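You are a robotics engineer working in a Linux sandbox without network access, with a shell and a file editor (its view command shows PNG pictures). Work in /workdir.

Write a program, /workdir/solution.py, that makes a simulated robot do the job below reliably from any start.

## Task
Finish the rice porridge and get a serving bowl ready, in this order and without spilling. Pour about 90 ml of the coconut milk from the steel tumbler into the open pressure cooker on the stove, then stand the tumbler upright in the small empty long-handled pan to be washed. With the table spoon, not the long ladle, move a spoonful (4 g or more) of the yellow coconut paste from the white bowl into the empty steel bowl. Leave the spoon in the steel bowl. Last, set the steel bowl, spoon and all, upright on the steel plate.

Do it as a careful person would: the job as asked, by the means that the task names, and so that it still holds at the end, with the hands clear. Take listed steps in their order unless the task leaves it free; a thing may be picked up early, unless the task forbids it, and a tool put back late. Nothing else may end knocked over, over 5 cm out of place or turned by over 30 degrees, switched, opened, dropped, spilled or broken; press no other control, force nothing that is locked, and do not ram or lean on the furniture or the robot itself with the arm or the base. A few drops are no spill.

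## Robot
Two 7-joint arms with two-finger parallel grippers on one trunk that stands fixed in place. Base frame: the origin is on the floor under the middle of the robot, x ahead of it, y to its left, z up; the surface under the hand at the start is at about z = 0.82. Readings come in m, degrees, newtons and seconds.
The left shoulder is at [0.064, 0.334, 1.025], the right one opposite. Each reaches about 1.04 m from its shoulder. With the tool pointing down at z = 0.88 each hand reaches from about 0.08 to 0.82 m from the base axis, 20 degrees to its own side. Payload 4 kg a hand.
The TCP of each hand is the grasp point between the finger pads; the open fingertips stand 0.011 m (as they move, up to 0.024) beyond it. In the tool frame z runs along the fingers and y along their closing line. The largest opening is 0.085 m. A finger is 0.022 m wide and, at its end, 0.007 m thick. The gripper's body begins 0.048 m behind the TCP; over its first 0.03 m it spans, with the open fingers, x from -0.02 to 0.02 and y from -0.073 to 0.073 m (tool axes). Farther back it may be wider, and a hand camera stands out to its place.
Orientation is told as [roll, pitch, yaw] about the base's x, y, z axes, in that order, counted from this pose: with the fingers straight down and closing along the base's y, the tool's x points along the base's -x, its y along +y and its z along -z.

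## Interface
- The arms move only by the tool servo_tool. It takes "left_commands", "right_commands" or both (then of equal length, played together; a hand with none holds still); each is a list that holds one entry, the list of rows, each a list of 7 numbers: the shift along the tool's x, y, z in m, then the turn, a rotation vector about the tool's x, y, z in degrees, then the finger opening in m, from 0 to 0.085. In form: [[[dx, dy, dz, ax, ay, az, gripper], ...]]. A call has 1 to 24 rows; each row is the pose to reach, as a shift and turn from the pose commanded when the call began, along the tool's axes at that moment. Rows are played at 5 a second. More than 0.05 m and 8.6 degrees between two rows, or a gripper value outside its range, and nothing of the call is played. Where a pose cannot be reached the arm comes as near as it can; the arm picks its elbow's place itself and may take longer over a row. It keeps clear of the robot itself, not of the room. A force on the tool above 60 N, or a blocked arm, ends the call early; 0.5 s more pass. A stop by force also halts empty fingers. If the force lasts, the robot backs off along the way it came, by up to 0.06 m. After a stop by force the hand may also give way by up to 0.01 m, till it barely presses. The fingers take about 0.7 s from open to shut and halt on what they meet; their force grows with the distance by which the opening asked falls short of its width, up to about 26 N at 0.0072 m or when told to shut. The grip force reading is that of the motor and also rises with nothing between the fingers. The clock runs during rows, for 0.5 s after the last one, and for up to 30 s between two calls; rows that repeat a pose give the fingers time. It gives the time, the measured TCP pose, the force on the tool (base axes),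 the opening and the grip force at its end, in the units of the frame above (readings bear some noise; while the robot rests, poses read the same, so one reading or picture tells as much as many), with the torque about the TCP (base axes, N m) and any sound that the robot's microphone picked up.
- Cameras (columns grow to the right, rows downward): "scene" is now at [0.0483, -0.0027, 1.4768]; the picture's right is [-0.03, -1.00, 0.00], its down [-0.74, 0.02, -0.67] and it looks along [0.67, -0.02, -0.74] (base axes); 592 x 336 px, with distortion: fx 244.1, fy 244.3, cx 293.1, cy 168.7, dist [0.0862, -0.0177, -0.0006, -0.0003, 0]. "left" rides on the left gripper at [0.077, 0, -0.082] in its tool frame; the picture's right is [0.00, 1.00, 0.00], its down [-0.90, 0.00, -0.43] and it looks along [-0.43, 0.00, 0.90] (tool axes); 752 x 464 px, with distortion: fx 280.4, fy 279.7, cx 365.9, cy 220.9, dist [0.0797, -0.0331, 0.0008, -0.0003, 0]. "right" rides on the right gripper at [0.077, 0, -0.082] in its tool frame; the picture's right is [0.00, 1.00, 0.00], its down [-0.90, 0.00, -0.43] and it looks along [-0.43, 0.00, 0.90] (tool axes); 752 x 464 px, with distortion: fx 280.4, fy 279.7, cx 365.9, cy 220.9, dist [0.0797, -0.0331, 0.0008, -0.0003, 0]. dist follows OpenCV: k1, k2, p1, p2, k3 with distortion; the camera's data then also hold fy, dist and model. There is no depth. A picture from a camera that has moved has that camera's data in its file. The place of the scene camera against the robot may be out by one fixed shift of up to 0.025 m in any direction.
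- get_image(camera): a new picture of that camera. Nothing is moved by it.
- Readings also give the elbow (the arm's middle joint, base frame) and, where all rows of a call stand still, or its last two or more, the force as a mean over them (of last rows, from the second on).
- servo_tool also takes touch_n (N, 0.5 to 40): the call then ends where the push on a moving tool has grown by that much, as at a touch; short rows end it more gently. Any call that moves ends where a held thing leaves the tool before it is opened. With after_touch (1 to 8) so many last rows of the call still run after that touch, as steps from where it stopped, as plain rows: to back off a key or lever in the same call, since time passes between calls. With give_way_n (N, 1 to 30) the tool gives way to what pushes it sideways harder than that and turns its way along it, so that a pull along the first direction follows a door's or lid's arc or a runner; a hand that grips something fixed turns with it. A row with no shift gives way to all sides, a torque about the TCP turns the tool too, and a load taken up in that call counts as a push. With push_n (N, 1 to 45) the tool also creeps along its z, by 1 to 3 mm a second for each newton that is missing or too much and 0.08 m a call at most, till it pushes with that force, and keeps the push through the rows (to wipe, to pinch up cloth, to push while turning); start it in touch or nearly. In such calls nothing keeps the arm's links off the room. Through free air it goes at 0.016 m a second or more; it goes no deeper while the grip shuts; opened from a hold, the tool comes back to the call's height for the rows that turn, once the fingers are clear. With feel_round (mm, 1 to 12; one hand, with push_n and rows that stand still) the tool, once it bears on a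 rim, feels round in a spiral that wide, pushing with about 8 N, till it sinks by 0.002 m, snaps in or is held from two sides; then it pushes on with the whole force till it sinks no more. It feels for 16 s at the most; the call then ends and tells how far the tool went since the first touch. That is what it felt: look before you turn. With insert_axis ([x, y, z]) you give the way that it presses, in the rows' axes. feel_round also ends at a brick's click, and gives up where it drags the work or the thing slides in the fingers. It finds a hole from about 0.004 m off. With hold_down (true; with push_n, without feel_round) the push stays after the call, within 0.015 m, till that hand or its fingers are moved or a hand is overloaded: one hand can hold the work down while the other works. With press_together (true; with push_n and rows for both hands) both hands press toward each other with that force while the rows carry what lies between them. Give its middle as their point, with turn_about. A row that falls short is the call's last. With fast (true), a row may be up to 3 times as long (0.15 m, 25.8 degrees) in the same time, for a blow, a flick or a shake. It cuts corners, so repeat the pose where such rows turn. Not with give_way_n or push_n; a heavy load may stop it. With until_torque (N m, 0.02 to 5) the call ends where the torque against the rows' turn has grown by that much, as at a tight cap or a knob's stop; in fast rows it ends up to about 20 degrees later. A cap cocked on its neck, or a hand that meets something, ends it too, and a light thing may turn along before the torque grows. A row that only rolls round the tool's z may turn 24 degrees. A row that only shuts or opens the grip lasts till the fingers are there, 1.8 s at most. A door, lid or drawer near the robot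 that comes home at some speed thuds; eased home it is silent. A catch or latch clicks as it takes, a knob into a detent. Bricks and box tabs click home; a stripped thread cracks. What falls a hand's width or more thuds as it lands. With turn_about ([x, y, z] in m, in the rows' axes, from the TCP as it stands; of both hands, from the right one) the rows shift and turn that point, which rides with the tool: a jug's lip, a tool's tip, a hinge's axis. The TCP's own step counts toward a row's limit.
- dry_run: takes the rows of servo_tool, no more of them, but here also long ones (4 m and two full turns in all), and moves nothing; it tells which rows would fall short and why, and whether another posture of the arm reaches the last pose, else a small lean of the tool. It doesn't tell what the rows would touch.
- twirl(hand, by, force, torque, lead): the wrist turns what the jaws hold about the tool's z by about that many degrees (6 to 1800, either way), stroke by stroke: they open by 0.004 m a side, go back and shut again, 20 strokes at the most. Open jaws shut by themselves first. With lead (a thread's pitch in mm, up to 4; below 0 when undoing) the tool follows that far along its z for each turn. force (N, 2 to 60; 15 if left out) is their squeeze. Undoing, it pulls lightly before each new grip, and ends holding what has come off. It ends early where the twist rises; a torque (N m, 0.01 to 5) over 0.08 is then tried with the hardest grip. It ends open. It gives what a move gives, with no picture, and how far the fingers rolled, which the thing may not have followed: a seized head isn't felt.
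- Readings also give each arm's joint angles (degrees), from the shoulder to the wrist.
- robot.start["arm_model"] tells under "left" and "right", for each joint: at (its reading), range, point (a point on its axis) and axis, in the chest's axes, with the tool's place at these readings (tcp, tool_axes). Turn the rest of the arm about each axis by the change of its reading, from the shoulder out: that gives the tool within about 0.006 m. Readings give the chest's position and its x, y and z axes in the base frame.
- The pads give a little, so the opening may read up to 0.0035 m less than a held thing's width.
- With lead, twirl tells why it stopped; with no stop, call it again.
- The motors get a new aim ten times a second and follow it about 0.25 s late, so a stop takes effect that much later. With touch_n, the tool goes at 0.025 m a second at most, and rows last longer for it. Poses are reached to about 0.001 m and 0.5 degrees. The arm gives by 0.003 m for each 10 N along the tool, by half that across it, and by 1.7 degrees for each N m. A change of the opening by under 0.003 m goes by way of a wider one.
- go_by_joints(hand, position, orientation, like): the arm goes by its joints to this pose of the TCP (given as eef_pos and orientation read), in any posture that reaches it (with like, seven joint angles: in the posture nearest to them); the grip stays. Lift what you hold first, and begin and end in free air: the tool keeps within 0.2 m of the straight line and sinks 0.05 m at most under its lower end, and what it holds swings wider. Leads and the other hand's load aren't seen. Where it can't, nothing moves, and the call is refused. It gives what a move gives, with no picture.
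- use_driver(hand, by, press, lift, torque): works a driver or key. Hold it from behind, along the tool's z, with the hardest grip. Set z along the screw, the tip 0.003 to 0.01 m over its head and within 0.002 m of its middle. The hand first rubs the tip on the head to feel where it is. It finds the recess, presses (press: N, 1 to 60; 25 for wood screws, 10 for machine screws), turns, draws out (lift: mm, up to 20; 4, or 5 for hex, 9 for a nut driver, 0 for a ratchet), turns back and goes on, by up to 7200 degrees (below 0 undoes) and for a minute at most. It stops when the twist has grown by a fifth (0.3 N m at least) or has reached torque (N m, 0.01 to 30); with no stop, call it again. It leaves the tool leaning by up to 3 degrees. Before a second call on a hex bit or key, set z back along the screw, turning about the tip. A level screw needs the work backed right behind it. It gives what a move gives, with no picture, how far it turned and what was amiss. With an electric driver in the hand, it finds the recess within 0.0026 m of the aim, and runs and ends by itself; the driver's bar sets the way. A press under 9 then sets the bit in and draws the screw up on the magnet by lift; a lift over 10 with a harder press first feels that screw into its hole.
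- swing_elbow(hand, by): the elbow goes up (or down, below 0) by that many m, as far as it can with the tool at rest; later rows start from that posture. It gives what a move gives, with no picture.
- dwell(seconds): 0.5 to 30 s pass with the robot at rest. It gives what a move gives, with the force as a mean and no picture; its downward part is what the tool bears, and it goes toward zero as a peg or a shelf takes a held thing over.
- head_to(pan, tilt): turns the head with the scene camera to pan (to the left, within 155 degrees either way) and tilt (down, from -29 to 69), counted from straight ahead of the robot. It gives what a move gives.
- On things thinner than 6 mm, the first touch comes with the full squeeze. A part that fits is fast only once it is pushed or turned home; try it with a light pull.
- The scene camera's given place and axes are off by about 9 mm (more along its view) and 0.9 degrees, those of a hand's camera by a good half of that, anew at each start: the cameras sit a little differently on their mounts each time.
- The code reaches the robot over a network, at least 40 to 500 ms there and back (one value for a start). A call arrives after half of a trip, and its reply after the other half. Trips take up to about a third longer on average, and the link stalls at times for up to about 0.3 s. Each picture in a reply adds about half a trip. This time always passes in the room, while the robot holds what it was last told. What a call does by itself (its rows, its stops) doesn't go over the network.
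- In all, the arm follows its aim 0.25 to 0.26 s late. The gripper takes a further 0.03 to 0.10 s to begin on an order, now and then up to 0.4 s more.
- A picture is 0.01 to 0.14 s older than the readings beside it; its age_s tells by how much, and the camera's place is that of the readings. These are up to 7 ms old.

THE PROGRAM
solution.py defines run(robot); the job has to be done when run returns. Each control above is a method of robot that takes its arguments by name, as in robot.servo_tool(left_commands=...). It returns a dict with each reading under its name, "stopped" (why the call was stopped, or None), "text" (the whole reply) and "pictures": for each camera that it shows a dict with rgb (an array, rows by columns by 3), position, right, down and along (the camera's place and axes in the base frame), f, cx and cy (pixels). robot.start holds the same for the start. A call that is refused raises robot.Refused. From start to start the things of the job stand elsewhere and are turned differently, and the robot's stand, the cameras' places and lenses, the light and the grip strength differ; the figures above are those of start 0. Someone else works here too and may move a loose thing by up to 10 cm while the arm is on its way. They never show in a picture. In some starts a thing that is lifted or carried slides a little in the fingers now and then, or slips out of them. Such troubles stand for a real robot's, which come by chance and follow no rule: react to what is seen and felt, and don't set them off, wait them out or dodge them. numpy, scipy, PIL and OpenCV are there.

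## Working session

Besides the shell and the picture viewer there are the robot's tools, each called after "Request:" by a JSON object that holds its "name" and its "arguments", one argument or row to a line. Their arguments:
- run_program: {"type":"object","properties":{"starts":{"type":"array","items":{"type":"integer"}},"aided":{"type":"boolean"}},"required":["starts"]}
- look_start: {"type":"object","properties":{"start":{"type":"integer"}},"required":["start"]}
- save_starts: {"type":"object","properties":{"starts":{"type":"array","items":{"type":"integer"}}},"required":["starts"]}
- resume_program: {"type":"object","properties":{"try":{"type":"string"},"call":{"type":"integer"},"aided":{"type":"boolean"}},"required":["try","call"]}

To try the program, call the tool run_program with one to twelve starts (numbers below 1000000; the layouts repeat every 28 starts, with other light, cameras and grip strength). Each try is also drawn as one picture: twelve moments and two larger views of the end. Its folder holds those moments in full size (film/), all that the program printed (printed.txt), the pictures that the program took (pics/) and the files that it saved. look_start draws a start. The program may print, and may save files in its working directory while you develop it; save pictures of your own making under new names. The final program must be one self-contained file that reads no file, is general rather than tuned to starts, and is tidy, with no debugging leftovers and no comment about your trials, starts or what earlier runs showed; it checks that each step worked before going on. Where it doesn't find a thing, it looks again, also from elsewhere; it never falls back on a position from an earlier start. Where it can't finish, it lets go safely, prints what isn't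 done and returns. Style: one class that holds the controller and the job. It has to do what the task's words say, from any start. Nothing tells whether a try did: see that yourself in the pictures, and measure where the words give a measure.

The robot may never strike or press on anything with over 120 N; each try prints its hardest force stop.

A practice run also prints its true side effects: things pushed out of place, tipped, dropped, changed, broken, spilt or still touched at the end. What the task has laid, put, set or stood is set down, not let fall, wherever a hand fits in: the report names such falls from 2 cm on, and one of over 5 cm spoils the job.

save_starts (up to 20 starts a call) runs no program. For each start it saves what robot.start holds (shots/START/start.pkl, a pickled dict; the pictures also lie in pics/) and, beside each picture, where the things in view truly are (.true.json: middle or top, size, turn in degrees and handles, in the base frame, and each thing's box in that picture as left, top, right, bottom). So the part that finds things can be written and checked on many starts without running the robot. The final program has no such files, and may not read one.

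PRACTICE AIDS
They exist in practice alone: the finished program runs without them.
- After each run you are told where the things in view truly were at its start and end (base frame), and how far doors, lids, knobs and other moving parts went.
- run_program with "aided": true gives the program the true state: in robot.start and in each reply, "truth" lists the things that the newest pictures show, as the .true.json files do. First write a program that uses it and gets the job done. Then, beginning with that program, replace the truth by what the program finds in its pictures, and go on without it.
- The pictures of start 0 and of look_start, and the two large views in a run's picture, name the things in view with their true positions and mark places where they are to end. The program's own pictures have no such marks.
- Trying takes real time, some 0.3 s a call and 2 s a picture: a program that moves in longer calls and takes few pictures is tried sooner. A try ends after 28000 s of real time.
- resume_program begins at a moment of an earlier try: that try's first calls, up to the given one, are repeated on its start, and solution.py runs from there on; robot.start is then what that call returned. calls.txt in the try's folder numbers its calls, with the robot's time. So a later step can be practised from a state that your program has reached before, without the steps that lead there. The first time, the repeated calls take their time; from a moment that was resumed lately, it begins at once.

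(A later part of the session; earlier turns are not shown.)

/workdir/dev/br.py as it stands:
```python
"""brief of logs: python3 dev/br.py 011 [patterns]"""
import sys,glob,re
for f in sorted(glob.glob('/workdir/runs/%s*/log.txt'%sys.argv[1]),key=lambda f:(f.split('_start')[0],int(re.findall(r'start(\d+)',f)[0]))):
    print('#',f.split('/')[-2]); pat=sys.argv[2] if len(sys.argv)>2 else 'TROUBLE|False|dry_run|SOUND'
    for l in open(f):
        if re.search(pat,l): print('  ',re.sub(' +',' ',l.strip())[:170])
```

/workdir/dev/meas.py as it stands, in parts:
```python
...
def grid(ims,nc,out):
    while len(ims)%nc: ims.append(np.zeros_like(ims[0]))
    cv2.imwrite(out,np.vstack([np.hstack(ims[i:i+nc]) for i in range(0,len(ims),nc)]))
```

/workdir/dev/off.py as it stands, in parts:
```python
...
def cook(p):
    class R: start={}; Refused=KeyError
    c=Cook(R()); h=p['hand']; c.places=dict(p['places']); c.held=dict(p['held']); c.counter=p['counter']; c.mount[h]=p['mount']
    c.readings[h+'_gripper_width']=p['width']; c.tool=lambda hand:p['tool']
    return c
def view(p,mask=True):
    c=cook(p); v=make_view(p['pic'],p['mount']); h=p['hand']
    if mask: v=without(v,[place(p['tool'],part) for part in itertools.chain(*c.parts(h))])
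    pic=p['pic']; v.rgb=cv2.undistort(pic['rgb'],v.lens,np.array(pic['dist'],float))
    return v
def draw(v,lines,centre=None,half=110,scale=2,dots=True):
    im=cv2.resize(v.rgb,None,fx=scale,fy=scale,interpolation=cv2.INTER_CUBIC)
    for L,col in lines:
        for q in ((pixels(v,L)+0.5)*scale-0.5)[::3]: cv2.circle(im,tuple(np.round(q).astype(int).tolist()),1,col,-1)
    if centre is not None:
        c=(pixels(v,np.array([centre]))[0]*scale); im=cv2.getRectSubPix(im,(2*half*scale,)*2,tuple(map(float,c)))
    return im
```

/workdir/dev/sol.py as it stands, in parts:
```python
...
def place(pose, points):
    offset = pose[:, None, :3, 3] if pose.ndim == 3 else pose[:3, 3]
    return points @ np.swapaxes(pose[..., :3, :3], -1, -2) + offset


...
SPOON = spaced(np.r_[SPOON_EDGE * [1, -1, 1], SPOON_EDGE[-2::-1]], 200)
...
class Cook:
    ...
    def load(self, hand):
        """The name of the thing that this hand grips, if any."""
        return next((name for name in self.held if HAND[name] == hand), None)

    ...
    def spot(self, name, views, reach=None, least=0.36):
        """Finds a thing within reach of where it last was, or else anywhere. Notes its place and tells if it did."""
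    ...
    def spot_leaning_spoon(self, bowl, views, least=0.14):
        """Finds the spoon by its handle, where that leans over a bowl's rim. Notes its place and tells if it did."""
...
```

Request:
{"name": "run_program", "arguments": {
  "starts": [35,8,40,62,63,65,67,68],
  "aided": true
}}

```text
start 35: the program ran to its end; ended at 287 s after 148 calls; force stops 0; side effects: none; picture: runs/023_start35/film.png
truly, at the start (base frame, m): tumbler of coconut milk middle [0.659, -0.253, 0.866], turned -115.0 degrees; pressure cooker middle [0.843, -0.042, 1.003], turned -90.0 degrees; milk pan middle [0.559, -0.494, 0.869], turned -54.0 degrees; spoon middle [0.319, 0.033, 0.829], turned 70.0 degrees; white bowl of coconut paste middle [0.539, 0.037, 0.85], turned -10.0 degrees; steel bowl middle [0.437, 0.252, 0.845], turned 52.0 degrees; steel plate top [0.4, -0.19, 0.821], turned -90.0 degrees; steel plate middle [0.4, -0.19, 0.83], turned -90.0 degrees; right burner knob middle [0.716, -0.391, 0.873], turned to 0.0 degrees (shut 0.0, open 180.0)
truly, at the end (base frame, m): tumbler of coconut milk middle [0.517, -0.434, 0.871], turned -164.0 degrees; pressure cooker middle [0.843, -0.042, 1.003], turned -90.0 degrees; milk pan middle [0.559, -0.494, 0.869], turned -54.0 degrees; spoon middle [0.421, -0.142, 0.869], turned -118.0 degrees; white bowl of coconut paste middle [0.539, 0.037, 0.85], turned -10.0 degrees; steel bowl middle [0.4, -0.188, 0.849], turned -125.0 degrees; steel plate top [0.4, -0.19, 0.821], turned -90.0 degrees; ladle middle [0.368, -0.727, 0.825], turned -89.0 degrees; right burner knob middle [0.716, -0.391, 0.873], turned to 0.0 degrees (shut 0.0, open 180.0); top left drawer unit drawer middle [0.514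, 0.687, 0.708], slid to 0.0 (shut 0.0, open 0.475); onion middle [0.48, -0.98, 0.859], turned -90.0 degrees
truly, parts that move: right burner knob turns from 0 (shut) to 180 (open) degrees: 0 at the start, 0 to 0 on the way, 0 at the end; top left drawer unit drawer slides from 0 (shut) to 475 (open) mm: 0 at the start, 0 to 0 on the way, 0 at the end; left burner knob turns from 0 (shut) to 180 (open) degrees: 0 at the start, 0 to 0 on the way, 0 at the end; lighter button slides from 0 (shut) to 14 (open) mm: -0 at the start, -0 to -0 on the way, -0 at the end; right pot cupboard door turns from 0 (shut) to 108 (open) degrees: 0 at the start, 0 to 0 on the way, 0 at the end; left pot cupboard door turns from 0 (shut) to 108 (open) degrees: 0 at the start, 0 to 0 on the way, 0 at the end
Poured 94 ml of coconut milk.
Moved about 12 g of coconut paste.
The job is done.

start 8: the program ran to its end; ended at 301 s after 147 calls; force stops 0; side effects: none; picture: runs/023_start8/film.png
truly, at the start (base frame, m): tumbler of coconut milk middle [0.67, 0.119, 0.866], turned -32.0 degrees; pressure cooker middle [0.893, 0.058, 1.003], turned -90.0 degrees; milk pan middle [0.554, -0.327, 0.869], turned 163.0 degrees; spoon middle [0.499, 0.102, 0.829], turned 23.0 degrees; white bowl of coconut paste middle [0.577, 0.326, 0.85], turned -77.0 degrees; steel bowl middle [0.509, 0.508, 0.845], turned -26.0 degrees; steel plate top [0.45, -0.09, 0.821], turned -90.0 degrees; ladle middle [0.418, -0.627, 0.825], turned -89.0 degrees; steel plate middle [0.45, -0.09, 0.83], turned -90.0 degrees
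truly, at the end (base frame, m): tumbler of coconut milk middle [0.627, -0.352, 0.871], turned -30.0 degrees; pressure cooker middle [0.893, 0.058, 1.003], turned -90.0 degrees; milk pan middle [0.554, -0.327, 0.869], turned 163.0 degrees; spoon middle [0.406, -0.058, 0.87], turned -40.0 degrees; white bowl of coconut paste middle [0.577, 0.326, 0.85], turned -77.0 degrees; steel bowl middle [0.449, -0.092, 0.849], turned -146.0 degrees; steel plate top [0.45, -0.09, 0.821], turned -90.0 degrees; ladle middle [0.418, -0.627, 0.825], turned -89.0 degrees; onion middle [0.53, -0.88, 0.859], turned -90.0 degrees; garlic bulb middle [0.56, -0.95, 0.846], turned -50.0 degrees; ginger root middle [0.46, -0.94, 0.834], turned -10.0 degrees; top left drawer unit drawer middle [0.564, 0.787, 0.708], slid to 0.0 (shut 0.0, open 0.475)
truly, parts that move: top left drawer unit drawer slides from 0 (shut) to 475 (open) mm: 0 at the start, 0 to 0 on the way, 0 at the end; left burner knob turns from 0 (shut) to 180 (open) degrees: 0 at the start, 0 to 0 on the way, 0 at the end; right burner knob turns from 0 (shut) to 180 (open) degrees: 0 at the start, 0 to 0 on the way, 0 at the end; lighter button slides from 0 (shut) to 14 (open) mm: -0 at the start, -0 to -0 on the way, -0 at the end; gas cock turns from 0 (shut) to 90 (open) degrees: 90 at the start, 90 to 90 on the way, 90 at the end; right pot cupboard door turns from 0 (shut) to 108 (open) degrees: 0 at the start, 0 to 0 on the way, 0 at the end; second left drawer unit drawer slides from 0 (shut) to 475 (open) mm: 0 at the start, 0 to 0 on the way, 0 at the end; left store cupboard door turns from 0 (shut) to 108 (open) degrees: 0 at the start, 0 to 0 on the way, 0 at the end
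Poured 91 ml of coconut milk.
Moved about 13 g of coconut paste.
The job is done.

start 40: the program ran to its end; ended at 589 s after 338 calls; force stops 0; side effects: none; picture: runs/023_start40/film.png
truly, at the start (base frame, m): tumbler of coconut milk middle [0.564, 0.015, 0.866], turned -176.0 degrees; pressure cooker middle [0.893, 0.058, 1.003], turned -90.0 degrees; milk pan middle [0.57, -0.497, 0.869], turned -98.0 degrees; spoon middle [0.397, 0.313, 0.829], turned -150.0 degrees; white bowl of coconut paste middle [0.441, 0.049, 0.85], turned -3.0 degrees; steel bowl middle [0.524, 0.515, 0.845], turned -40.0 degrees; steel plate top [0.425, -0.158, 0.821], turned 102.0 degrees; steel plate middle [0.425, -0.158, 0.83], turned 102.0 degrees; ladle middle [0.418, -0.627, 0.825], turned -89.0 degrees
truly, at the end (base frame, m): tumbler of coconut milk middle [0.583, -0.421, 0.871], turned 6.0 degrees; pressure cooker middle [0.893, 0.058, 1.003], turned -90.0 degrees; milk pan middle [0.57, -0.497, 0.869], turned -98.0 degrees; spoon middle [0.404, -0.108, 0.87], turned -69.0 degrees; white bowl of coconut paste middle [0.441, 0.049, 0.85], turned -3.0 degrees; steel bowl middle [0.423, -0.16, 0.849], turned -62.0 degrees; steel plate top [0.425, -0.158, 0.821], turned 101.0 degrees; ladle middle [0.418, -0.627, 0.825], turned -89.0 degrees; onion middle [0.53, -0.88, 0.859], turned -90.0 degrees; garlic bulb middle [0.56, -0.95, 0.846], turned -50.0 degrees; ginger root middle [0.46, -0.94, 0.834], turned -10.0 degrees; top left drawer unit drawer middle [0.564, 0.787, 0.708], slid to 0.0 (shut 0.0, open 0.475)
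truly, parts that move: top left drawer unit drawer slides from 0 (shut) to 475 (open) mm: 0 at the start, 0 to 0 on the way, 0 at the end; left burner knob turns from 0 (shut) to 180 (open) degrees: 0 at the start, 0 to 0 on the way, 0 at the end; right burner knob turns from 0 (shut) to 180 (open) degrees: 0 at the start, 0 to 0 on the way, 0 at the end; lighter button slides from 0 (shut) to 14 (open) mm: -0 at the start, -0 to -0 on the way, -0 at the end; left pot cupboard door turns from 0 (shut) to 108 (open) degrees: 0 at the start, 0 to 0 on the way, 0 at the end; second left drawer unit drawer slides from 0 (shut) to 475 (open) mm: 0 at the start, 0 to 0 on the way, 0 at the end
Poured 90 ml of coconut milk.
Moved about 15 g of coconut paste.
Trouble: the steel bowl is not to be seen.
Trouble: the steel bowl is not to be seen.
Trouble: the steel bowl is not to be seen.
Trouble: the steel bowl is not to be seen.
Trouble: the steel bowl is not to be seen.
Trouble: the steel bowl is not to be seen.
Not done: set the steel bowl on the plate.

start 62: the program ran to its end; ended at 302 s after 160 calls; force stops 0; side effects: none; picture: runs/023_start62/film.png
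truly, at the start (base frame, m): tumbler of coconut milk middle [0.669, -0.017, 0.866], turned 88.0 degrees; pressure cooker middle [0.893, 0.008, 1.003], turned -90.0 degrees; milk pan middle [0.661, -0.359, 0.869], turned -85.0 degrees; spoon middle [0.376, 0.294, 0.829], turned 92.0 degrees; white bowl of coconut paste middle [0.451, 0.072, 0.85], turned -176.0 degrees; steel bowl middle [0.505, 0.459, 0.845], turned -122.0 degrees; steel plate top [0.415, -0.181, 0.821], turned 9.0 degrees; steel plate middle [0.415, -0.181, 0.83], turned 9.0 degrees; ladle middle [0.418, -0.677, 0.825], turned -89.0 degrees
truly, at the end (base frame, m): tumbler of coconut milk middle [0.661, -0.284, 0.871], turned -38.0 degrees; pressure cooker middle [0.893, 0.008, 1.003], turned -90.0 degrees; milk pan middle [0.661, -0.359, 0.869], turned -85.0 degrees; spoon middle [0.418, -0.128, 0.87], turned -94.0 degrees; white bowl of coconut paste middle [0.451, 0.072, 0.85], turned -176.0 degrees; steel bowl middle [0.413, -0.182, 0.849], turned 75.0 degrees; steel plate top [0.415, -0.181, 0.821], turned 9.0 degrees; ladle middle [0.418, -0.677, 0.825], turned -89.0 degrees; onion middle [0.53, -0.93, 0.859], turned -90.0 degrees; top left drawer unit drawer middle [0.564, 0.737, 0.708], slid to 0.0 (shut 0.0, open 0.475); garlic bulb middle [0.56, -1.0, 0.846], turned -50.0 degrees
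truly, parts that move: top left drawer unit drawer slides from 0 (shut) to 475 (open) mm: 0 at the start, 0 to 0 on the way, 0 at the end; left burner knob turns from 0 (shut) to 180 (open) degrees: 0 at the start, 0 to 0 on the way, 0 at the end; right burner knob turns from 0 (shut) to 180 (open) degrees: 0 at the start, 0 to 0 on the way, 0 at the end; lighter button slides from 0 (shut) to 14 (open) mm: -0 at the start, -0 to -0 on the way, -0 at the end; left pot cupboard door turns from 0 (shut) to 108 (open) degrees: 0 at the start, 0 to 0 on the way, 0 at the end; right pot cupboard door turns from 0 (shut) to 108 (open) degrees: 0 at the start, 0 to 0 on the way, 0 at the end; second left drawer unit drawer slides from 0 (shut) to 475 (open) mm: 0 at the start, 0 to 0 on the way, 0 at the end; left store cupboard door turns from 0 (shut) to 108 (open) degrees: 0 at the start, 0 to 0 on the way, 0 at the end
Poured 89 ml of coconut milk.
Moved about 9 g of coconut paste.
The job is done.

start 63: the program ran to its end; ended at 323 s after 151 calls; force stops 0; side effects: none; picture: runs/023_start63/film.png
truly, at the start (base frame, m): tumbler of coconut milk middle [0.659, -0.253, 0.866], turned -115.0 degrees; pressure cooker middle [0.843, -0.042, 1.003], turned -90.0 degrees; milk pan middle [0.559, -0.494, 0.869], turned -54.0 degrees; spoon middle [0.319, 0.033, 0.829], turned 70.0 degrees; white bowl of coconut paste middle [0.539, 0.037, 0.85], turned -10.0 degrees; steel bowl middle [0.437, 0.252, 0.845], turned 52.0 degrees; steel plate top [0.4, -0.19, 0.821], turned -90.0 degrees; steel plate middle [0.4, -0.19, 0.83], turned -90.0 degrees; right burner knob middle [0.716, -0.391, 0.873], turned to 0.0 degrees (shut 0.0, open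 180.0)
truly, at the end (base frame, m): tumbler of coconut milk middle [0.516, -0.432, 0.871], turned -160.0 degrees; pressure cooker middle [0.843, -0.042, 1.003], turned -90.0 degrees; milk pan middle [0.559, -0.494, 0.869], turned -54.0 degrees; spoon middle [0.457, -0.163, 0.872], turned -134.0 degrees; white bowl of coconut paste middle [0.539, 0.037, 0.85], turned -10.0 degrees; steel bowl middle [0.399, -0.19, 0.849], turned -128.0 degrees; steel plate top [0.4, -0.19, 0.821], turned -90.0 degrees; ladle middle [0.368, -0.727, 0.825], turned -89.0 degrees; right burner knob middle [0.716, -0.391, 0.873], turned to 0.0 degrees (shut 0.0, open 180.0); top left drawer unit drawer middle [0.514, 0.687, 0.708], slid to 0.0 (shut 0.0, open 0.475); onion middle [0.48, -0.98, 0.859], turned -90.0 degrees
truly, parts that move: right burner knob turns from 0 (shut) to 180 (open) degrees: 0 at the start, 0 to 0 on the way, 0 at the end; top left drawer unit drawer slides from 0 (shut) to 475 (open) mm: 0 at the start, 0 to 0 on the way, 0 at the end; left burner knob turns from 0 (shut) to 180 (open) degrees: 0 at the start, 0 to 0 on the way, 0 at the end; lighter button slides from 0 (shut) to 14 (open) mm: -0 at the start, -0 to -0 on the way, -0 at the end; right pot cupboard door turns from 0 (shut) to 108 (open) degrees: 0 at the start, 0 to 0 on the way, 0 at the end; left pot cupboard door turns from 0 (shut) to 108 (open) degrees: 0 at the start, 0 to 0 on the way, 0 at the end
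Poured 92 ml of coconut milk.
Moved about 15 g of coconut paste.
The job is done.

start 65: the program ran to its end; ended at 337 s after 166 calls; force stops 0; side effects: none; picture: runs/023_start65/film.png
truly, at the start (base frame, m): tumbler of coconut milk middle [0.512, -0.047, 0.866], turned -5.0 degrees; pressure cooker middle [0.843, 0.058, 1.003], turned -90.0 degrees; milk pan middle [0.587, -0.305, 0.869], turned -90.0 degrees; spoon middle [0.386, 0.061, 0.829], turned 106.0 degrees; white bowl of coconut paste middle [0.472, 0.26, 0.85], turned 117.0 degrees; steel bowl middle [0.464, 0.491, 0.845], turned -127.0 degrees; steel plate top [0.382, -0.284, 0.821], turned -97.0 degrees; steel plate middle [0.382, -0.284, 0.83], turned -97.0 degrees; ladle middle [0.368, -0.627, 0.825], turned -89.0 degrees; right burner knob middle [0.716, -0.291, 0.873], turned to 0.0 degrees (shut 0.0, open 180.0)
truly, at the end (base frame, m): tumbler of coconut milk middle [0.592, -0.229, 0.871], turned -135.0 degrees; pressure cooker middle [0.843, 0.058, 1.003], turned -90.0 degrees; milk pan middle [0.587, -0.305, 0.869], turned -90.0 degrees; spoon middle [0.36, -0.233, 0.87], turned -68.0 degrees; white bowl of coconut paste middle [0.472, 0.26, 0.85], turned 117.0 degrees; steel bowl middle [0.38, -0.284, 0.849], turned 55.0 degrees; steel plate top [0.382, -0.284, 0.821], turned -97.0 degrees; ladle middle [0.368, -0.627, 0.825], turned -89.0 degrees; onion middle [0.48, -0.88, 0.859], turned -90.0 degrees; garlic bulb middle [0.51, -0.95, 0.846], turned -50.0 degrees; ginger root middle [0.41, -0.94, 0.834], turned -10.0 degrees; top left drawer unit drawer middle [0.514, 0.787, 0.708], slid to 0.0 (shut 0.0, open 0.475)
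truly, parts that move: right burner knob turns from 0 (shut) to 180 (open) degrees: 0 at the start, 0 to 0 on the way, 0 at the end; top left drawer unit drawer slides from 0 (shut) to 475 (open) mm: 0 at the start, 0 to 0 on the way, 0 at the end; left burner knob turns from 0 (shut) to 180 (open) degrees: 0 at the start, 0 to 0 on the way, 0 at the end; lighter button slides from 0 (shut) to 14 (open) mm: -0 at the start, -0 to -0 on the way, -0 at the end; right pot cupboard door turns from 0 (shut) to 108 (open) degrees: 0 at the start, 0 to 0 on the way, 0 at the end; second left drawer unit drawer slides from 0 (shut) to 475 (open) mm: 0 at the start, 0 to 0 on the way, 0 at the end; left store cupboard door turns from 0 (shut) to 108 (open) degrees: 0 at the start, 0 to 0 on the way, 0 at the end
Poured 91 ml of coconut milk.
Moved about 11 g of coconut paste.
The job is done.

start 67: the program ran to its end; ended at 285 s after 147 calls; force stops 0; side effects: none; picture: runs/023_start67/film.png
truly, at the start (base frame, m): tumbler of coconut milk middle [0.571, -0.172, 0.866], turned 51.0 degrees; pressure cooker middle [0.843, 0.008, 1.003], turned -90.0 degrees; milk pan middle [0.563, -0.426, 0.869], turned 84.0 degrees; spoon middle [0.352, 0.257, 0.829], turned -110.0 degrees; white bowl of coconut paste middle [0.526, 0.128, 0.85], turned -18.0 degrees; steel bowl middle [0.513, 0.326, 0.845], turned 24.0 degrees; steel plate top [0.368, -0.099, 0.821], turned 7.0 degrees; right burner knob middle [0.716, -0.341, 0.873], turned to 0.0 degrees (shut 0.0, open 180.0); lighter button middle [0.767, -0.182, 0.916], slid to -0.0 (shut 0.0, open 0.014); steel plate middle [0.368, -0.099, 0.83], turned 7.0 degrees; gas lighter middle [0.855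, -0.189, 0.915], turned -94.0 degrees; ladle middle [0.368, -0.677, 0.825], turned -89.0 degrees
truly, at the end (base frame, m): tumbler of coconut milk middle [0.552, -0.499, 0.871], turned 107.0 degrees; pressure cooker middle [0.843, 0.008, 1.003], turned -90.0 degrees; milk pan middle [0.563, -0.426, 0.869], turned 84.0 degrees; spoon middle [0.362, -0.047, 0.87], turned -75.0 degrees; white bowl of coconut paste middle [0.526, 0.128, 0.85], turned -18.0 degrees; steel bowl middle [0.375, -0.099, 0.849], turned 26.0 degrees; steel plate top [0.368, -0.099, 0.821], turned 7.0 degrees; ladle middle [0.368, -0.677, 0.825], turned -89.0 degrees; onion middle [0.48, -0.93, 0.859], turned -90.0 degrees; right burner knob middle [0.716, -0.341, 0.873], turned to 0.0 degrees (shut 0.0, open 180.0); garlic bulb middle [0.51, -1.0, 0.846], turned -50.0 degrees
truly, parts that move: right burner knob turns from 0 (shut) to 180 (open) degrees: 0 at the start, 0 to 0 on the way, 0 at the end; lighter button slides from 0 (shut) to 14 (open) mm: -0 at the start, -0 to -0 on the way, -0 at the end; top left drawer unit drawer slides from 0 (shut) to 475 (open) mm: 0 at the start, 0 to 0 on the way, 0 at the end; left burner knob turns from 0 (shut) to 180 (open) degrees: 0 at the start, 0 to 0 on the way, 0 at the end; gas cock turns from 0 (shut) to 90 (open) degrees: 90 at the start, 90 to 90 on the way, 90 at the end; left pot cupboard door turns from 0 (shut) to 108 (open) degrees: 0 at the start, 0 to 0 on the way, 0 at the end; right pot cupboard door turns from 0 (shut) to 108 (open) degrees: 0 at the start, 0 to 0 on the way, 0 at the end
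Poured 95 ml of coconut milk.
Moved about 12 g of coconut paste.
The job is done.

start 68: the program ran to its end; ended at 323 s after 150 calls; force stops 0; side effects: none; picture: runs/023_start68/film.png
truly, at the start (base frame, m): tumbler of coconut milk middle [0.564, 0.015, 0.866], turned -176.0 degrees; pressure cooker middle [0.893, 0.058, 1.003], turned -90.0 degrees; milk pan middle [0.57, -0.497, 0.869], turned -98.0 degrees; spoon middle [0.397, 0.313, 0.829], turned -150.0 degrees; white bowl of coconut paste middle [0.441, 0.049, 0.85], turned -3.0 degrees; steel bowl middle [0.524, 0.515, 0.845], turned -40.0 degrees; steel plate top [0.425, -0.158, 0.821], turned 102.0 degrees; steel plate middle [0.425, -0.158, 0.83], turned 102.0 degrees; ladle middle [0.418, -0.627, 0.825], turned -89.0 degrees
truly, at the end (base frame, m): tumbler of coconut milk middle [0.586, -0.419, 0.871], turned -13.0 degrees; pressure cooker middle [0.893, 0.058, 1.003], turned -90.0 degrees; milk pan middle [0.57, -0.497, 0.869], turned -98.0 degrees; spoon middle [0.471, -0.123, 0.871], turned -145.0 degrees; white bowl of coconut paste middle [0.441, 0.049, 0.85], turned -3.0 degrees; steel bowl middle [0.425, -0.157, 0.849], turned -124.0 degrees; steel plate top [0.425, -0.158, 0.821], turned 101.0 degrees; ladle middle [0.418, -0.627, 0.825], turned -89.0 degrees; onion middle [0.53, -0.88, 0.859], turned -90.0 degrees; garlic bulb middle [0.56, -0.95, 0.846], turned -50.0 degrees; ginger root middle [0.46, -0.94, 0.834], turned -10.0 degrees; top left drawer unit drawer middle [0.564, 0.787, 0.708], slid to 0.0 (shut 0.0, open 0.475)
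truly, parts that move: top left drawer unit drawer slides from 0 (shut) to 475 (open) mm: 0 at the start, 0 to 0 on the way, 0 at the end; left burner knob turns from 0 (shut) to 180 (open) degrees: 0 at the start, 0 to 0 on the way, 0 at the end; right burner knob turns from 0 (shut) to 180 (open) degrees: 0 at the start, 0 to 0 on the way, 0 at the end; lighter button slides from 0 (shut) to 14 (open) mm: -0 at the start, -0 to -0 on the way, -0 at the end; left pot cupboard door turns from 0 (shut) to 108 (open) degrees: 0 at the start, 0 to 0 on the way, 0 at the end; second left drawer unit drawer slides from 0 (shut) to 475 (open) mm: 0 at the start, 0 to 0 on the way, 0 at the end; right pot cupboard door turns from 0 (shut) to 108 (open) degrees: 0 at the start, 0 to 0 on the way, 0 at the end
Poured 90 ml of coconut milk.
Moved about 9 g of coconut paste.
The job is done.
```

```bash
cd /workdir; grep -n "== serve_bowl" runs/023_start40/log.txt | head -2; awk '/== serve_bowl/{c++} c==1' runs/023_start40/log.txt | cut -c1-170; cat dev/pv.py; python3 dev/br.py 023 'False|SOUND|dry_run' | grep -v "steel bowl [0-9]* " | head -30
```

```text
82:242 == serve_bowl call 118
122:333 == serve_bowl call 178
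242 == serve_bowl call 118
244 go way near 0.0
247 at steel bowl heading -50 pitch 34 near 0.1 [-54.1, 56.7, -25.6, 37.8, -10.2, 102.8, 81.4]
248 pic 26 left call 123
   spot steel bowl 1 0.015 True 0.76 [0.525 0.516] 0 err [0.6  0.74] yaw -40
251 pic 27 left call 126
   spot steel bowl 1 0.015 True 0.78 [0.525 0.514] 0 err [ 0.98 -0.5 ] yaw -40
259 pic 28 left call 131
   grip steel bowl [-2.4   2.65  3.  ] [ 0. -0.  0.] w 0.0062  err [1.1   0.185 2.252] tilt 2/1
259 go way near 0.0
268 at plate heading -70 pitch 34 near 0.0 [8.7, 35.3, -34.5, 87.8, -14.0, 46.0, 38.6]
269 pic 29 left call 136
   grip steel bowl [ 0.47   0.45  -0.591] [-0.   -0.75 -0.  ] w 0.0062  err [ 2.472 -0.018  2.132] tilt 2/1
   spot plate 1 0.015 True 0.72 [ 0.427 -0.159] 0 err [ 1.61 -0.88] yaw 102
275 stop stopped in row 8 (left hand): the force on the tool changed by as much [[0.4804, -0.1326, 0.8731], [-0.5, 0.5, -0.8], 0.0062]
280 pic 30 left call 143
283 pic 31 left call 146
   spot steel bowl 2 0.015 True 0.35 [ 0.423 -0.161] -70 err [-0.257 -0.691] yaw -62
   spot plate 2 0.015 True 0.72 [ 0.426 -0.159] 0 err [ 0.54 -0.91] yaw 101
   laid steel bowl 2 False 0.14 yaw -69 true -69 27 err [ 0.397 -0.846 -1.563]
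286 pic 32 left call 148
286 go way near 0.0
288 at steel bowl heading -90 pitch 30 near 0.0 [-4.6, 15.4, -48.4, 110.6, -17.0, 40.2, 60.5]
289 pic 33 left call 152
292 pic 34 left call 155
   spot steel bowl 2 0.13 False 0.33 [ 0.423 -0.171] 0 err [ -0.257 -10.691] yaw -62
292 go way near 0.0
295 at steel bowl heading -100 pitch 30 near 0.0 [-22.1, 7.9, -51.9, 97.9, -23.9, 68.7, 78.4]
296 pic 35 left call 159
300 pic 36 left call 162
   spot steel bowl 4 0.25 False 0.33 [ 0.423 -0.159] 0 err [-0.257  1.309] yaw -62
300 go way near 0.0
304 at None heading -90 pitch 20 near 0.0 [-44.8, 27.8, -37.5, 65.0, -3.1, 95.9, 100.0]
313 pic 37 left call 168
318 pic 38 left call 171
322 pic 39 left call 174
326 pic 40 left call 177
   spot steel bowl 8 None False 0.32 [ 0.422 -0.162] 0 err [-1. -2.] yaw -62
333 TROUBLE the steel bowl is not to be seen call 178 [(0.0201, [-36.5, 29.0, -4.3, 55.4, 2.5, 85.8, -1.8]), (0.0769, [-36.4, 28.8, -3.9, 55.5, 2.1, 85.7, -2.0])]
333 == back_off call 178
"""python3 dev/pv.py run out ncols scale idx..."""
import sys,pickle,cv2,numpy as np,glob
sys.path.insert(0,'/workdir/dev')
def load(run):
    if not run.startswith('runs'): run='runs/'+run
    P=pickle.load(open('/workdir/'+run+'/pics.pkl','rb'))
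    for p in P: p['pic']['rgb']=cv2.imdecode(p['pic']['rgb'],1)
    return P
def grid(ims,nc,out):
    h=max(i.shape[0] for i in ims); w=max(i.shape[1] for i in ims); nr=-(-len(ims)//nc)
    G=np.zeros((nr*h,nc*w,3),np.uint8)
    for k,i in enumerate(ims): G[k//nc*h:k//nc*h+i.shape[0],k%nc*w:k%nc*w+i.shape[1]]=i
    cv2.imwrite(out,G[...,::-1])
if __name__=='__main__':
    P=load(sys.argv[1]); ims=[]; s=float(sys.argv[4])
    for k in map(int,sys.argv[5:]):
        im=cv2.resize(P[k]['pic']['rgb'],None,fx=s,fy=s,interpolation=cv2.INTER_AREA if s<1 else cv2.INTER_CUBIC)
        cv2.putText(im,str(k),(4,16),0,0.6,(255,255,0),2); ims.append(im)
    grid(ims,int(sys.argv[3]),sys.argv[2])
# 023_start8
# 023_start35
   dry_run says no: heading -119 [9.4, 39.6, -23.6, 82.5, 25.2, 79.7, -97.8] left hand would fall short: row 19, 20, 21, 22, 23, 24 (row 19: joint 6, 7 at its end (1 is at t
# 023_start40
# 023_start62
   dry_run says no: heading -140 [16.5, 46.5, 37.8, 72.2, -8.9, 77.2, -52.5] left hand would fall short: row 17, 18, 19, 20, 21, 22, 23, 24 (row 17: joint 6, 7 at its end (1
   dry_run says no: heading -150 [16.5, 46.5, 37.8, 72.2, -8.9, 77.2, -52.5] left hand would fall short: row 17, 18, 19, 20, 21, 22, 23, 24 (row 17: joint 6, 7 at its end (1
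# 023_start63
   dry_run says no: heading -154 [13.3, 37.0, -19.8, 86.4, 24.9, 75.6, -89.3] left hand would fall short: row 18, 19, 20, 21, 22, 23, 24 (row 18: joint 6, 7 at its end (1 is
   dry_run says no: heading -144 [13.3, 37.0, -19.8, 86.4, 24.9, 75.6, -89.3] left hand would fall short: row 19, 20, 21, 22, 23, 24 (row 19: joint 6, 7 at its end (1 is at 
   dry_run says no: heading -164 [13.3, 37.0, -19.8, 86.4, 24.9, 75.6, -89.3] left hand would fall short: row 17, 18, 19, 20, 21, 22, 23, 24 (row 17: joint 6, 7 at its end (
# 023_start65
   dry_run says no: heading -140 [2.7, 46.5, 32.2, 70.0, -9.1, 83.3, -72.3] left hand would fall short: row 16, 17, 18, 19, 20, 21, 22, 23, 24 (row 16: joint 6, 7 at its end
   dry_run says no: heading -130 [2.7, 46.5, 32.2, 70.0, -9.1, 83.3, -72.3] left hand would fall short: row 16, 17, 18, 19, 20, 21, 22, 23, 24 (row 16: joint 6, 7 at its end
   dry_run says no: heading -120 [2.7, 46.5, 32.2, 70.0, -9.1, 83.3, -72.3] left hand would fall short: row 17, 18, 19, 20, 21, 22, 23, 24 (row 17: joint 6, 7 at its end (1 
   dry_run says no: heading -140 [2.7, 46.5, 32.2, 70.0, -9.1, 83.3, -72.3] left hand would fall short: row 15, 16, 17, 18, 19, 20, 21, 22, 23, 24 (row 15: joint 6, 7 at its
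   dry_run says no: heading -130 [2.7, 46.5, 32.2, 70.0, -9.1, 83.3, -72.3] left hand would fall short: row 15, 16, 17, 18, 19, 20, 21, 22, 23, 24 (row 15: joint 6, 7 at its
   dry_run says no: heading -140 [2.7, 46.5, 32.2, 70.0, -9.1, 83.3, -72.3] left hand would fall short: row 16, 17, 18, 19, 20, 21, 22, 23, 24 (row 16: joint 6, 7 at its end
   dry_run says no: heading -110 [2.7, 46.5, 32.2, 70.0, -9.1, 83.3, -72.3] left hand would fall short: row 17, 18, 19, 20, 21, 22, 23, 24 (row 17: joint 6, 7 at its end (1 
   dry_run says no: heading -130 [2.7, 46.5, 32.2, 70.0, -9.1, 83.3, -72.3] left hand would fall short: row 17, 18, 19, 20, 21, 22, 23, 24 (row 17: joint 6, 7 at its end (1 
   dry_run says no: heading -120 [2.7, 46.5, 32.2, 70.0, -9.1, 83.3, -72.3] left hand would fall short: row 16, 17, 18, 19, 20, 21, 22, 23, 24 (row 16: joint 6, 7 at its end
   dry_run says no: heading -120 [2.7, 46.5, 32.2, 70.0, -9.1, 83.3, -72.3] left hand would fall short: row 17, 18, 19, 20, 21, 22, 23, 24 (row 17: joint 6, 7 at its end (1 
   dry_run says no: heading -110 [2.7, 46.5, 32.2, 70.0, -9.1, 83.3, -72.3] left hand would fall short: row 16, 17, 18, 19, 20, 21, 22, 23, 24 (row 16: the arm would meet th
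   dry_run says no: heading -100 [2.7, 46.5, 32.2, 70.0, -9.1, 83.3, -72.3] left hand would fall short: row 18, 19, 20, 21, 22, 23, 24 (row 18: joint 6, 7 at its end (1 is a
   dry_run says no: heading -110 [2.7, 46.5, 32.2, 70.0, -9.1, 83.3, -72.3] left hand would fall short: row 18, 19, 20, 21, 22, 23, 24 (row 18: joint 6, 7 at its end (1 is a
   dry_run says no: heading -100 [2.7, 46.5, 32.2, 70.0, -9.1, 83.3, -72.3] left hand would fall short: row 17, 18, 19, 20, 21, 22, 23, 24 (row 17: the arm would meet the ro
   dry_run says no: heading -100 [2.7, 46.5, 32.2, 70.0, -9.1, 83.3, -72.3] left hand would fall short: row 18, 19, 20, 21, 22, 23, 24 (row 18: joint 6, 7 at its end (1 is a
   dry_run says no: heading -90 [2.7, 46.5, 32.2, 70.0, -9.1, 83.3, -72.3] left hand would fall short: row 19, 20, 21, 22, 23, 24 (row 19: joint 6 at its end (1 is at the sh
   dry_run says no: heading -90 [2.7, 46.5, 32.2, 70.0, -9.1, 83.3, -72.3] left hand would fall short: row 17, 18, 19, 20, 21, 22, 23, 24 (row 17: the arm would meet the rob
   dry_run says no: heading -90 [2.7, 46.5, 32.2, 70.0, -9.1, 83.3, -72.3] left hand would fall short: row 19, 20, 21, 22, 23, 24 (row 19: joint 6 at its end (1 is at the sh
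```

```bash
cd /workdir; python3 dev/pv.py 023_start40 out/a.png 2 0.9 30 31 33 34 35 36; python3 dev/br.py 023 'dry_run' | awk '/^#/{if(n)print name,n; name=$2;n=0;next}{n++}END{print name,n}'; grep -B3 -A30 "dry_run" runs/023_start65/log.txt | cut -c1-120 | grep -v dry_run | head -40
```

```text
023_start35 1
023_start62 2
023_start63 3
023_start65 18
023_start68 0
   spot steel bowl 1 0.015 True 0.67 [0.466 0.491] 0 err [ 2.41 -0.17] yaw -127
288 pic 28 left call 130
   grip steel bowl [-1.6  -3.75 -0.  ] [ 0. -0.  0.] w 0.0029  err [ 0.775  0.037 -0.795] tilt 1/0
288 go way near 0.0
307 at plate heading -80 pitch 19 near 0.0 [66.9, 39.3, -13.9, 67.3, 27.6, 65.7, -5.3]
308 pic 29 left call 153
   grip steel bowl [ 1.114  0.75  -0.593] [ 0.    0.75 -0.  ] w 0.0029  err [-0.187 -0.634 -1.207] tilt 1/1
   spot plate 1 0.015 True 0.74 [ 0.382 -0.285] 0 err [-0.34 -0.95] yaw -97
316 stop stopped in row 8 (left hand): the force on the tool changed by as much [[0.3178, -0.2916, 0.8732], [0.0, -0.7, 
321 pic 30 left call 160
324 pic 31 left call 163
   spot steel bowl 2 0.015 True 0.45 [ 0.382 -0.285] -80 err [ 1.852 -0.876] yaw 55
   spot plate 2 0.015 True 0.83 [ 0.382 -0.285] 0 err [ 0.09 -1.01] yaw -97
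   laid steel bowl 2 True 0.16 yaw 151 true -68 26 err [ 91.191 -41.733   7.621]
324 go way near 0.0
331 at None heading -60 pitch 20 near 0.0 [-9.5, 15.5, 22.1, 79.1, -25.7, 86.7, 92.6]
```

View /workdir/out/a.png

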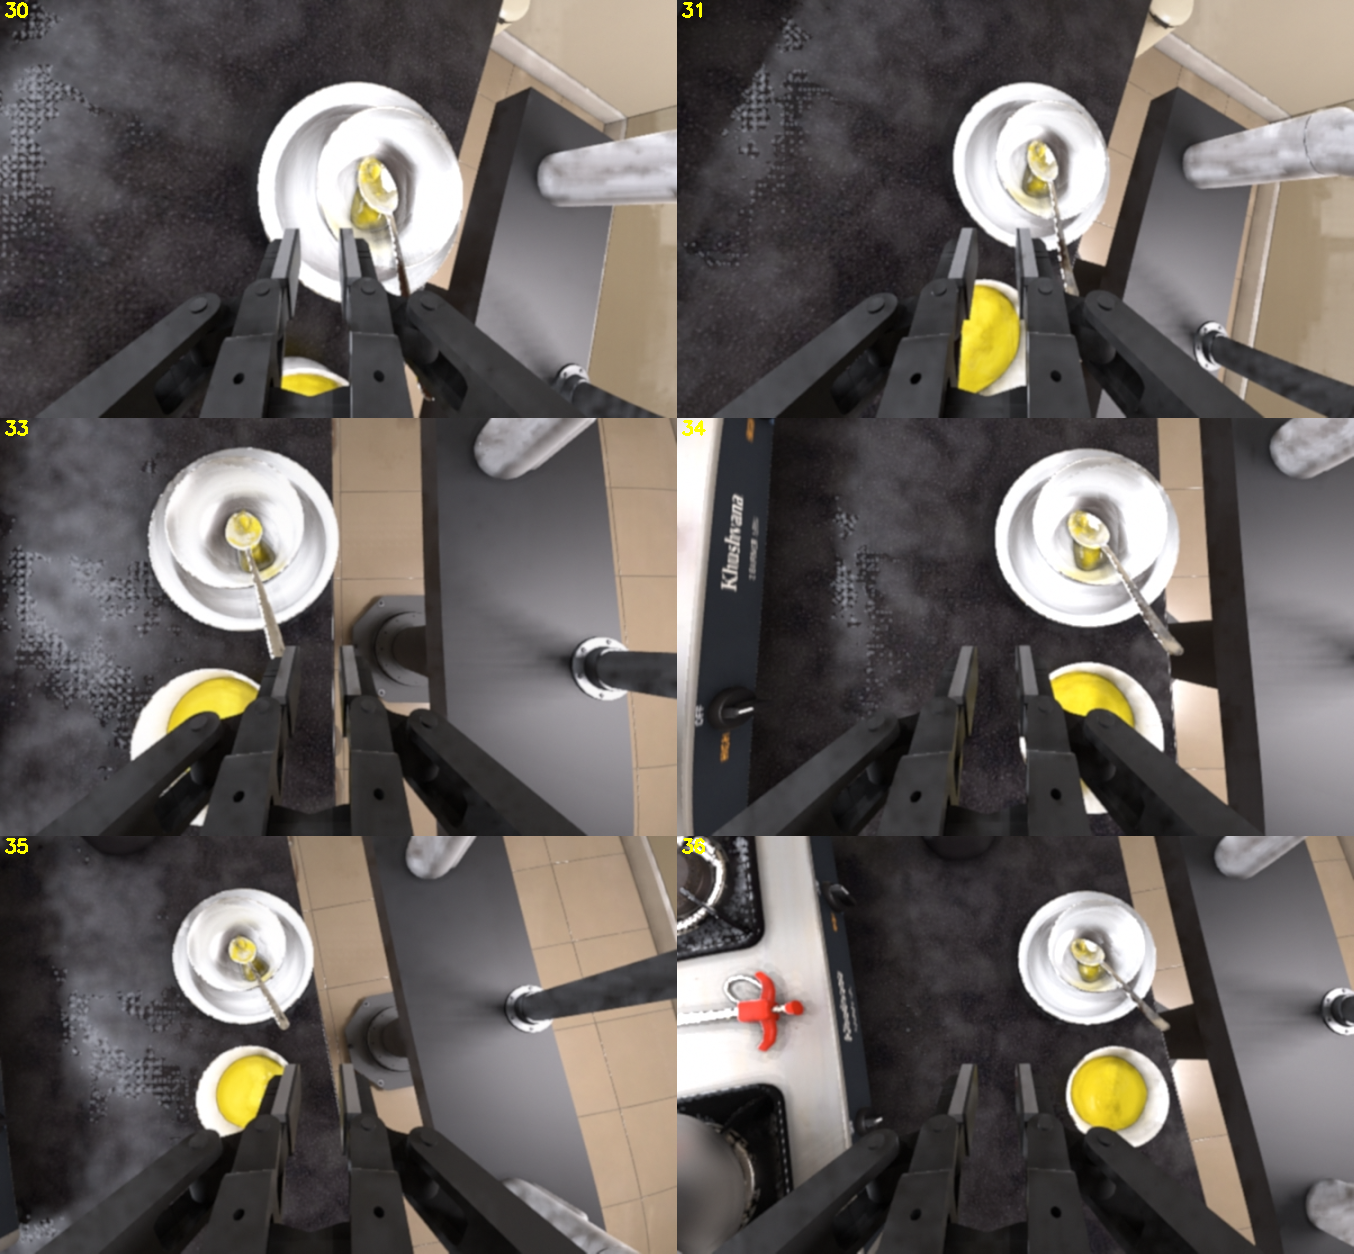

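```bash
cd /workdir; echo "--- laid ratings (rating, yaw error)"; cat runs/0{14,15,16,17,18,19,20,21,22,23}_*/log.txt 2>/dev/null | grep "laid" | python3 -c "
import sys,re
rows=[]
for l in sys.stdin:
    m=re.search(r'laid (\w+) bowl (\d+) (\w+) ([-\d.]+) yaw (-?\d+) true (-?\d+) (-?\d+)',l)
    if m:
        d=(int(m[5])-int(m[6])+180)%360-180
        rows.append((float(m[4]),d,int(m[2]),m[1],int(m[7])))
rows.sort()
print(len(rows)); print('wrong',[(r[0],r[1],r[2],r[3],r[4]) for r in rows if abs(r[1])>15])
print('right',[r[0] for r in rows if abs(r[1])<=15])
"
echo "--- troubles"; grep -H "TROUBLE" runs/0{1,2}*/log.txt | cut -c6-110 | awk '{$2="";print}' | cut -c1-100 | uniq -w 12 -c | head -70
echo "--- steel on plate scores"; for f in runs/0{19,20,22,23}_*/log.txt; do grep "spot steel bowl 2 0.015" $f | tail -1 | awk '{print $7}'; done | sort | tr '\n' ' '; echo;  for f in runs/0{19,20,22,23}_*/log.txt; do grep "spot tumbler 2 0.015" $f | tail -1 | awk '{print $6}'; done | sort | tr '\n' ' '
```

```text
--- laid ratings (rating, yaw error)
69
wrong [(0.0, 21, 2, 'steel', 27), (0.16, -141, 2, 'steel', 26), (0.23, -46, 2, 'steel', 26)]
right [0.0, 0.07, 0.07, 0.11, 0.14, 0.14, 0.16, 0.16, 0.18, 0.18, 0.18, 0.21, 0.23, 0.23, 0.24, 0.25, 0.25, 0.26, 0.27, 0.27, 0.27, 0.28, 0.28, 0.29, 0.29, 0.3, 0.3, 0.3, 0.31, 0.31, 0.31, 0.31, 0.32, 0.33, 0.33, 0.34, 0.34, 0.34, 0.34, 0.35, 0.35, 0.36, 0.36, 0.37, 0.37, 0.38, 0.38, 0.38, 0.39, 0.39, 0.4, 0.4, 0.4, 0.4, 0.4, 0.41, 0.42, 0.42, 0.43, 0.43, 0.44, 0.44, 0.44, 0.45, 0.47, 0.47]
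--- troubles
      4 010_start0/log.txt:278  the steel bowl is not to be seen call 149
      4 011_start1/log.txt:269  the right hand did not get there: out of reach call 73
      4 011_start4/log.txt:312  the spoon is not in the fingers call 86
      2 012_start12/log.txt:102  the tumbler is not in the fingers call 43 [(0.0856, [-17.2, -18.6, 13.7,
      4 012_start8/log.txt:199  there is no free way to the steel bowl call 99 [(0.0105, [-108.4, -31.5, -
      5 012_start9/log.txt:94  there is no free way to the cooker call 46 [(0.0853, [-16.7, -18.5, 13.8, 1
      1 014_start8/log.txt:121  the tumbler has slipped out of the fingers call 53 [(0.0852, [-36.5, 28.8,
      4 015_start16/log.txt:205  the spoon has slipped out of the fingers call 90 [(0.0002, [66.8, 36.4, 2
      2 015_start35/log.txt:114  the tumbler has slipped out of the fingers call 45 [(0.0853, [-36.5, 28.9
      1 016_start16/log.txt:179  the spoon is not to be seen call 83 [(0.0405, [-35.6, 28.8, -2.8, 55.6, 1
      1 016_start5/log.txt:218  the spoon is not to be seen call 100 [(0.0406, [-36.4, 28.9, -4.5, 55.5, 2
      1 016_start9/log.txt:182  the spoon is not to be seen call 82 [(0.0403, [-36.3, 29.0, -4.2, 55.3, 2.
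      6 019_start16/log.txt:198  the pan is not where it was seen call 98 [(0.0854, [-36.4, 28.8, -4.0, 55
      2 019_start40/log.txt:108  there is no free way for the right hand call 63 [(0.085, [-35.8, 28.9, -3
     10 020_start16/log.txt:105  the tumbler has slid too far in the fingers call 46 [(0.0854, [-36.6, 29.
      6 023_start40/log.txt:333  the steel bowl is not to be seen call 178 [(0.0201, [-36.5, 29.0, -4.3, 5
--- steel on plate scores
0.29 0.31 0.33 0.33 0.33 0.35 0.36 0.37 0.37 0.37 0.37 0.38 0.39 0.39 0.39 0.39 0.39 0.40 0.41 0.42 0.42 0.42 0.43 0.43 0.43 0.45 0.45 0.45 0.46 0.46 
0.35 0.42 0.48 0.50 0.51 0.51 0.52 0.52 0.52 0.52 0.54 0.54 0.55 0.56 0.56 0.56 0.56 0.57 0.58 0.58 0.58 0.59 0.60 0.62 0.64 0.65 0.65 0.66 0.67 0.68 
```

```bash
cd /workdir; for f in runs/0{14,15,16,17,18,19,20,21,22,23}_*/log.txt; do if grep -q "laid.*False" $f; then echo "# $f"; grep -A14 "laid.*False" $f | grep laid | cut -c1-90 | head -4; fi; done; grep -H "laid steel bowl 2 True 0.23" runs/0*/log.txt | cut -c1-120; cat dev/off.py
```

```text
# runs/015_start32/log.txt
   laid 1 False 0.14 yaw 119 true 120 27
   laid 1 True 0.22 yaw 112 true 120 27
# runs/019_start37/log.txt
   laid steel bowl 2 False 0.11 yaw -11 true -9 26 err [1.755 0.159 1.03 ]
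   laid steel bowl 2 True 0.32 yaw -8 true -9 26 err [ 0.951 -0.939 -1.923]
# runs/020_start45/log.txt
   laid steel bowl 2 False 0.00 yaw -128 true -149 27 err [-14.441  -0.657  -1.473]
   laid steel bowl 2 True 0.40 yaw -150 true -149 27 err [ 0.192 -0.289 -1.449]
# runs/022_start16/log.txt
   laid steel bowl 2 False 0.07 yaw -85 true -80 27 err [ 4.49   2.098 -4.369]
   laid steel bowl 2 True 0.31 yaw -80 true -80 27 err [ 1.044 -0.022  0.054]
# runs/022_start60/log.txt
   laid steel bowl 2 False 0.00 yaw -46 true -58 26 err [-3.815 11.871 -2.303]
   laid steel bowl 2 True 0.27 yaw -58 true -58 26 err [-0.554 -0.463 -2.415]
# runs/023_start40/log.txt
   laid steel bowl 2 False 0.14 yaw -69 true -69 27 err [ 0.397 -0.846 -1.563]
# runs/023_start62/log.txt
   laid steel bowl 2 False 0.07 yaw 74 true 70 27 err [ 2.756 -3.306 -0.741]
   laid steel bowl 2 True 0.40 yaw 70 true 70 27 err [ 1.192 -1.624 -1.01 ]
runs/019_start39/log.txt:   laid steel bowl 2 True 0.23 yaw -162 true -160 27 err [ 3.242 -0.97  -7.317]
runs/019_start41/log.txt:   laid steel bowl 2 True 0.23 yaw -57 true -60 26 err [-3.03  -0.456 -5.943]
runs/022_start58/log.txt:   laid steel bowl 2 True 0.23 yaw -177 true -131 26 err [ 23.275 -36.75    1.59 ]
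"""offline helpers on logged pictures"""
import sys; sys.path.insert(0,'/workdir/dev')
from sol import *
import sol, pv
np.set_printoptions(precision=3,suppress=True,linewidth=200)
def cook(p):
    class R: start={}; Refused=KeyError
    c=Cook(R()); h=p['hand']; c.places=dict(p['places']); c.held=dict(p['held']); c.counter=p['counter']; c.mount[h]=p['mount']
    c.readings[h+'_gripper_width']=p['width']; c.tool=lambda hand:p['tool']
    return c
def view(p,mask=True):
    c=cook(p); v=make_view(p['pic'],p['mount']); h=p['hand']
    if mask: v=without(v,[place(p['tool'],part) for part in itertools.chain(*c.parts(h))])
    pic=p['pic']; v.rgb=cv2.undistort(pic['rgb'],v.lens,np.array(pic['dist'],float))
    return v
def draw(v,lines,centre=None,half=110,scale=2,dots=True):
    im=cv2.resize(v.rgb,None,fx=scale,fy=scale,interpolation=cv2.INTER_CUBIC)
    for L,col in lines:
        for q in ((pixels(v,L)+0.5)*scale-0.5)[::3]: cv2.circle(im,tuple(np.round(q).astype(int).tolist()),1,col,-1)
    if centre is not None:
        c=(pixels(v,np.array([centre]))[0]*scale); im=cv2.getRectSubPix(im,(2*half*scale,)*2,tuple(map(float,c)))
    return imgrep: runs/017_*/log.txt: No such file or directory
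grep: runs/021_*/log.txt: No such file or directory
```

```bash
cd /workdir; cat > dev/t28.py <<'E'
from off import *
import re
ims=[]
for run in ('022_start58','023_start65'):
    P=pv.load(run); last=None
    for l in open(f'/workdir/runs/{run}/log.txt'):
        m=re.search(r'pic (\d+)',l)
        if m: last=int(m[1])
        if re.search(r'laid steel bowl 2 True 0\.(16|23)',l): k=last
    vs=[view(P[k-1]),view(P[k])]; c=cook(P[k])
    c.spot('steel bowl',vs,0.015,0.2)
    print(c.spot_leaning_spoon('steel bowl',vs),c.seen[1])
    for v in vs: ims.append(draw(v,[(place(c.seen[2],SPOON),(255,0,0))],c.places['steel bowl'][:3,3]+[0,0,0.03],half=150))
pv.grid(ims,2,'/workdir/out/a.png')
E
cd dev && python3 t28.py
```

```text
True 0.22676077034349632
True 0.1567017464410691
```

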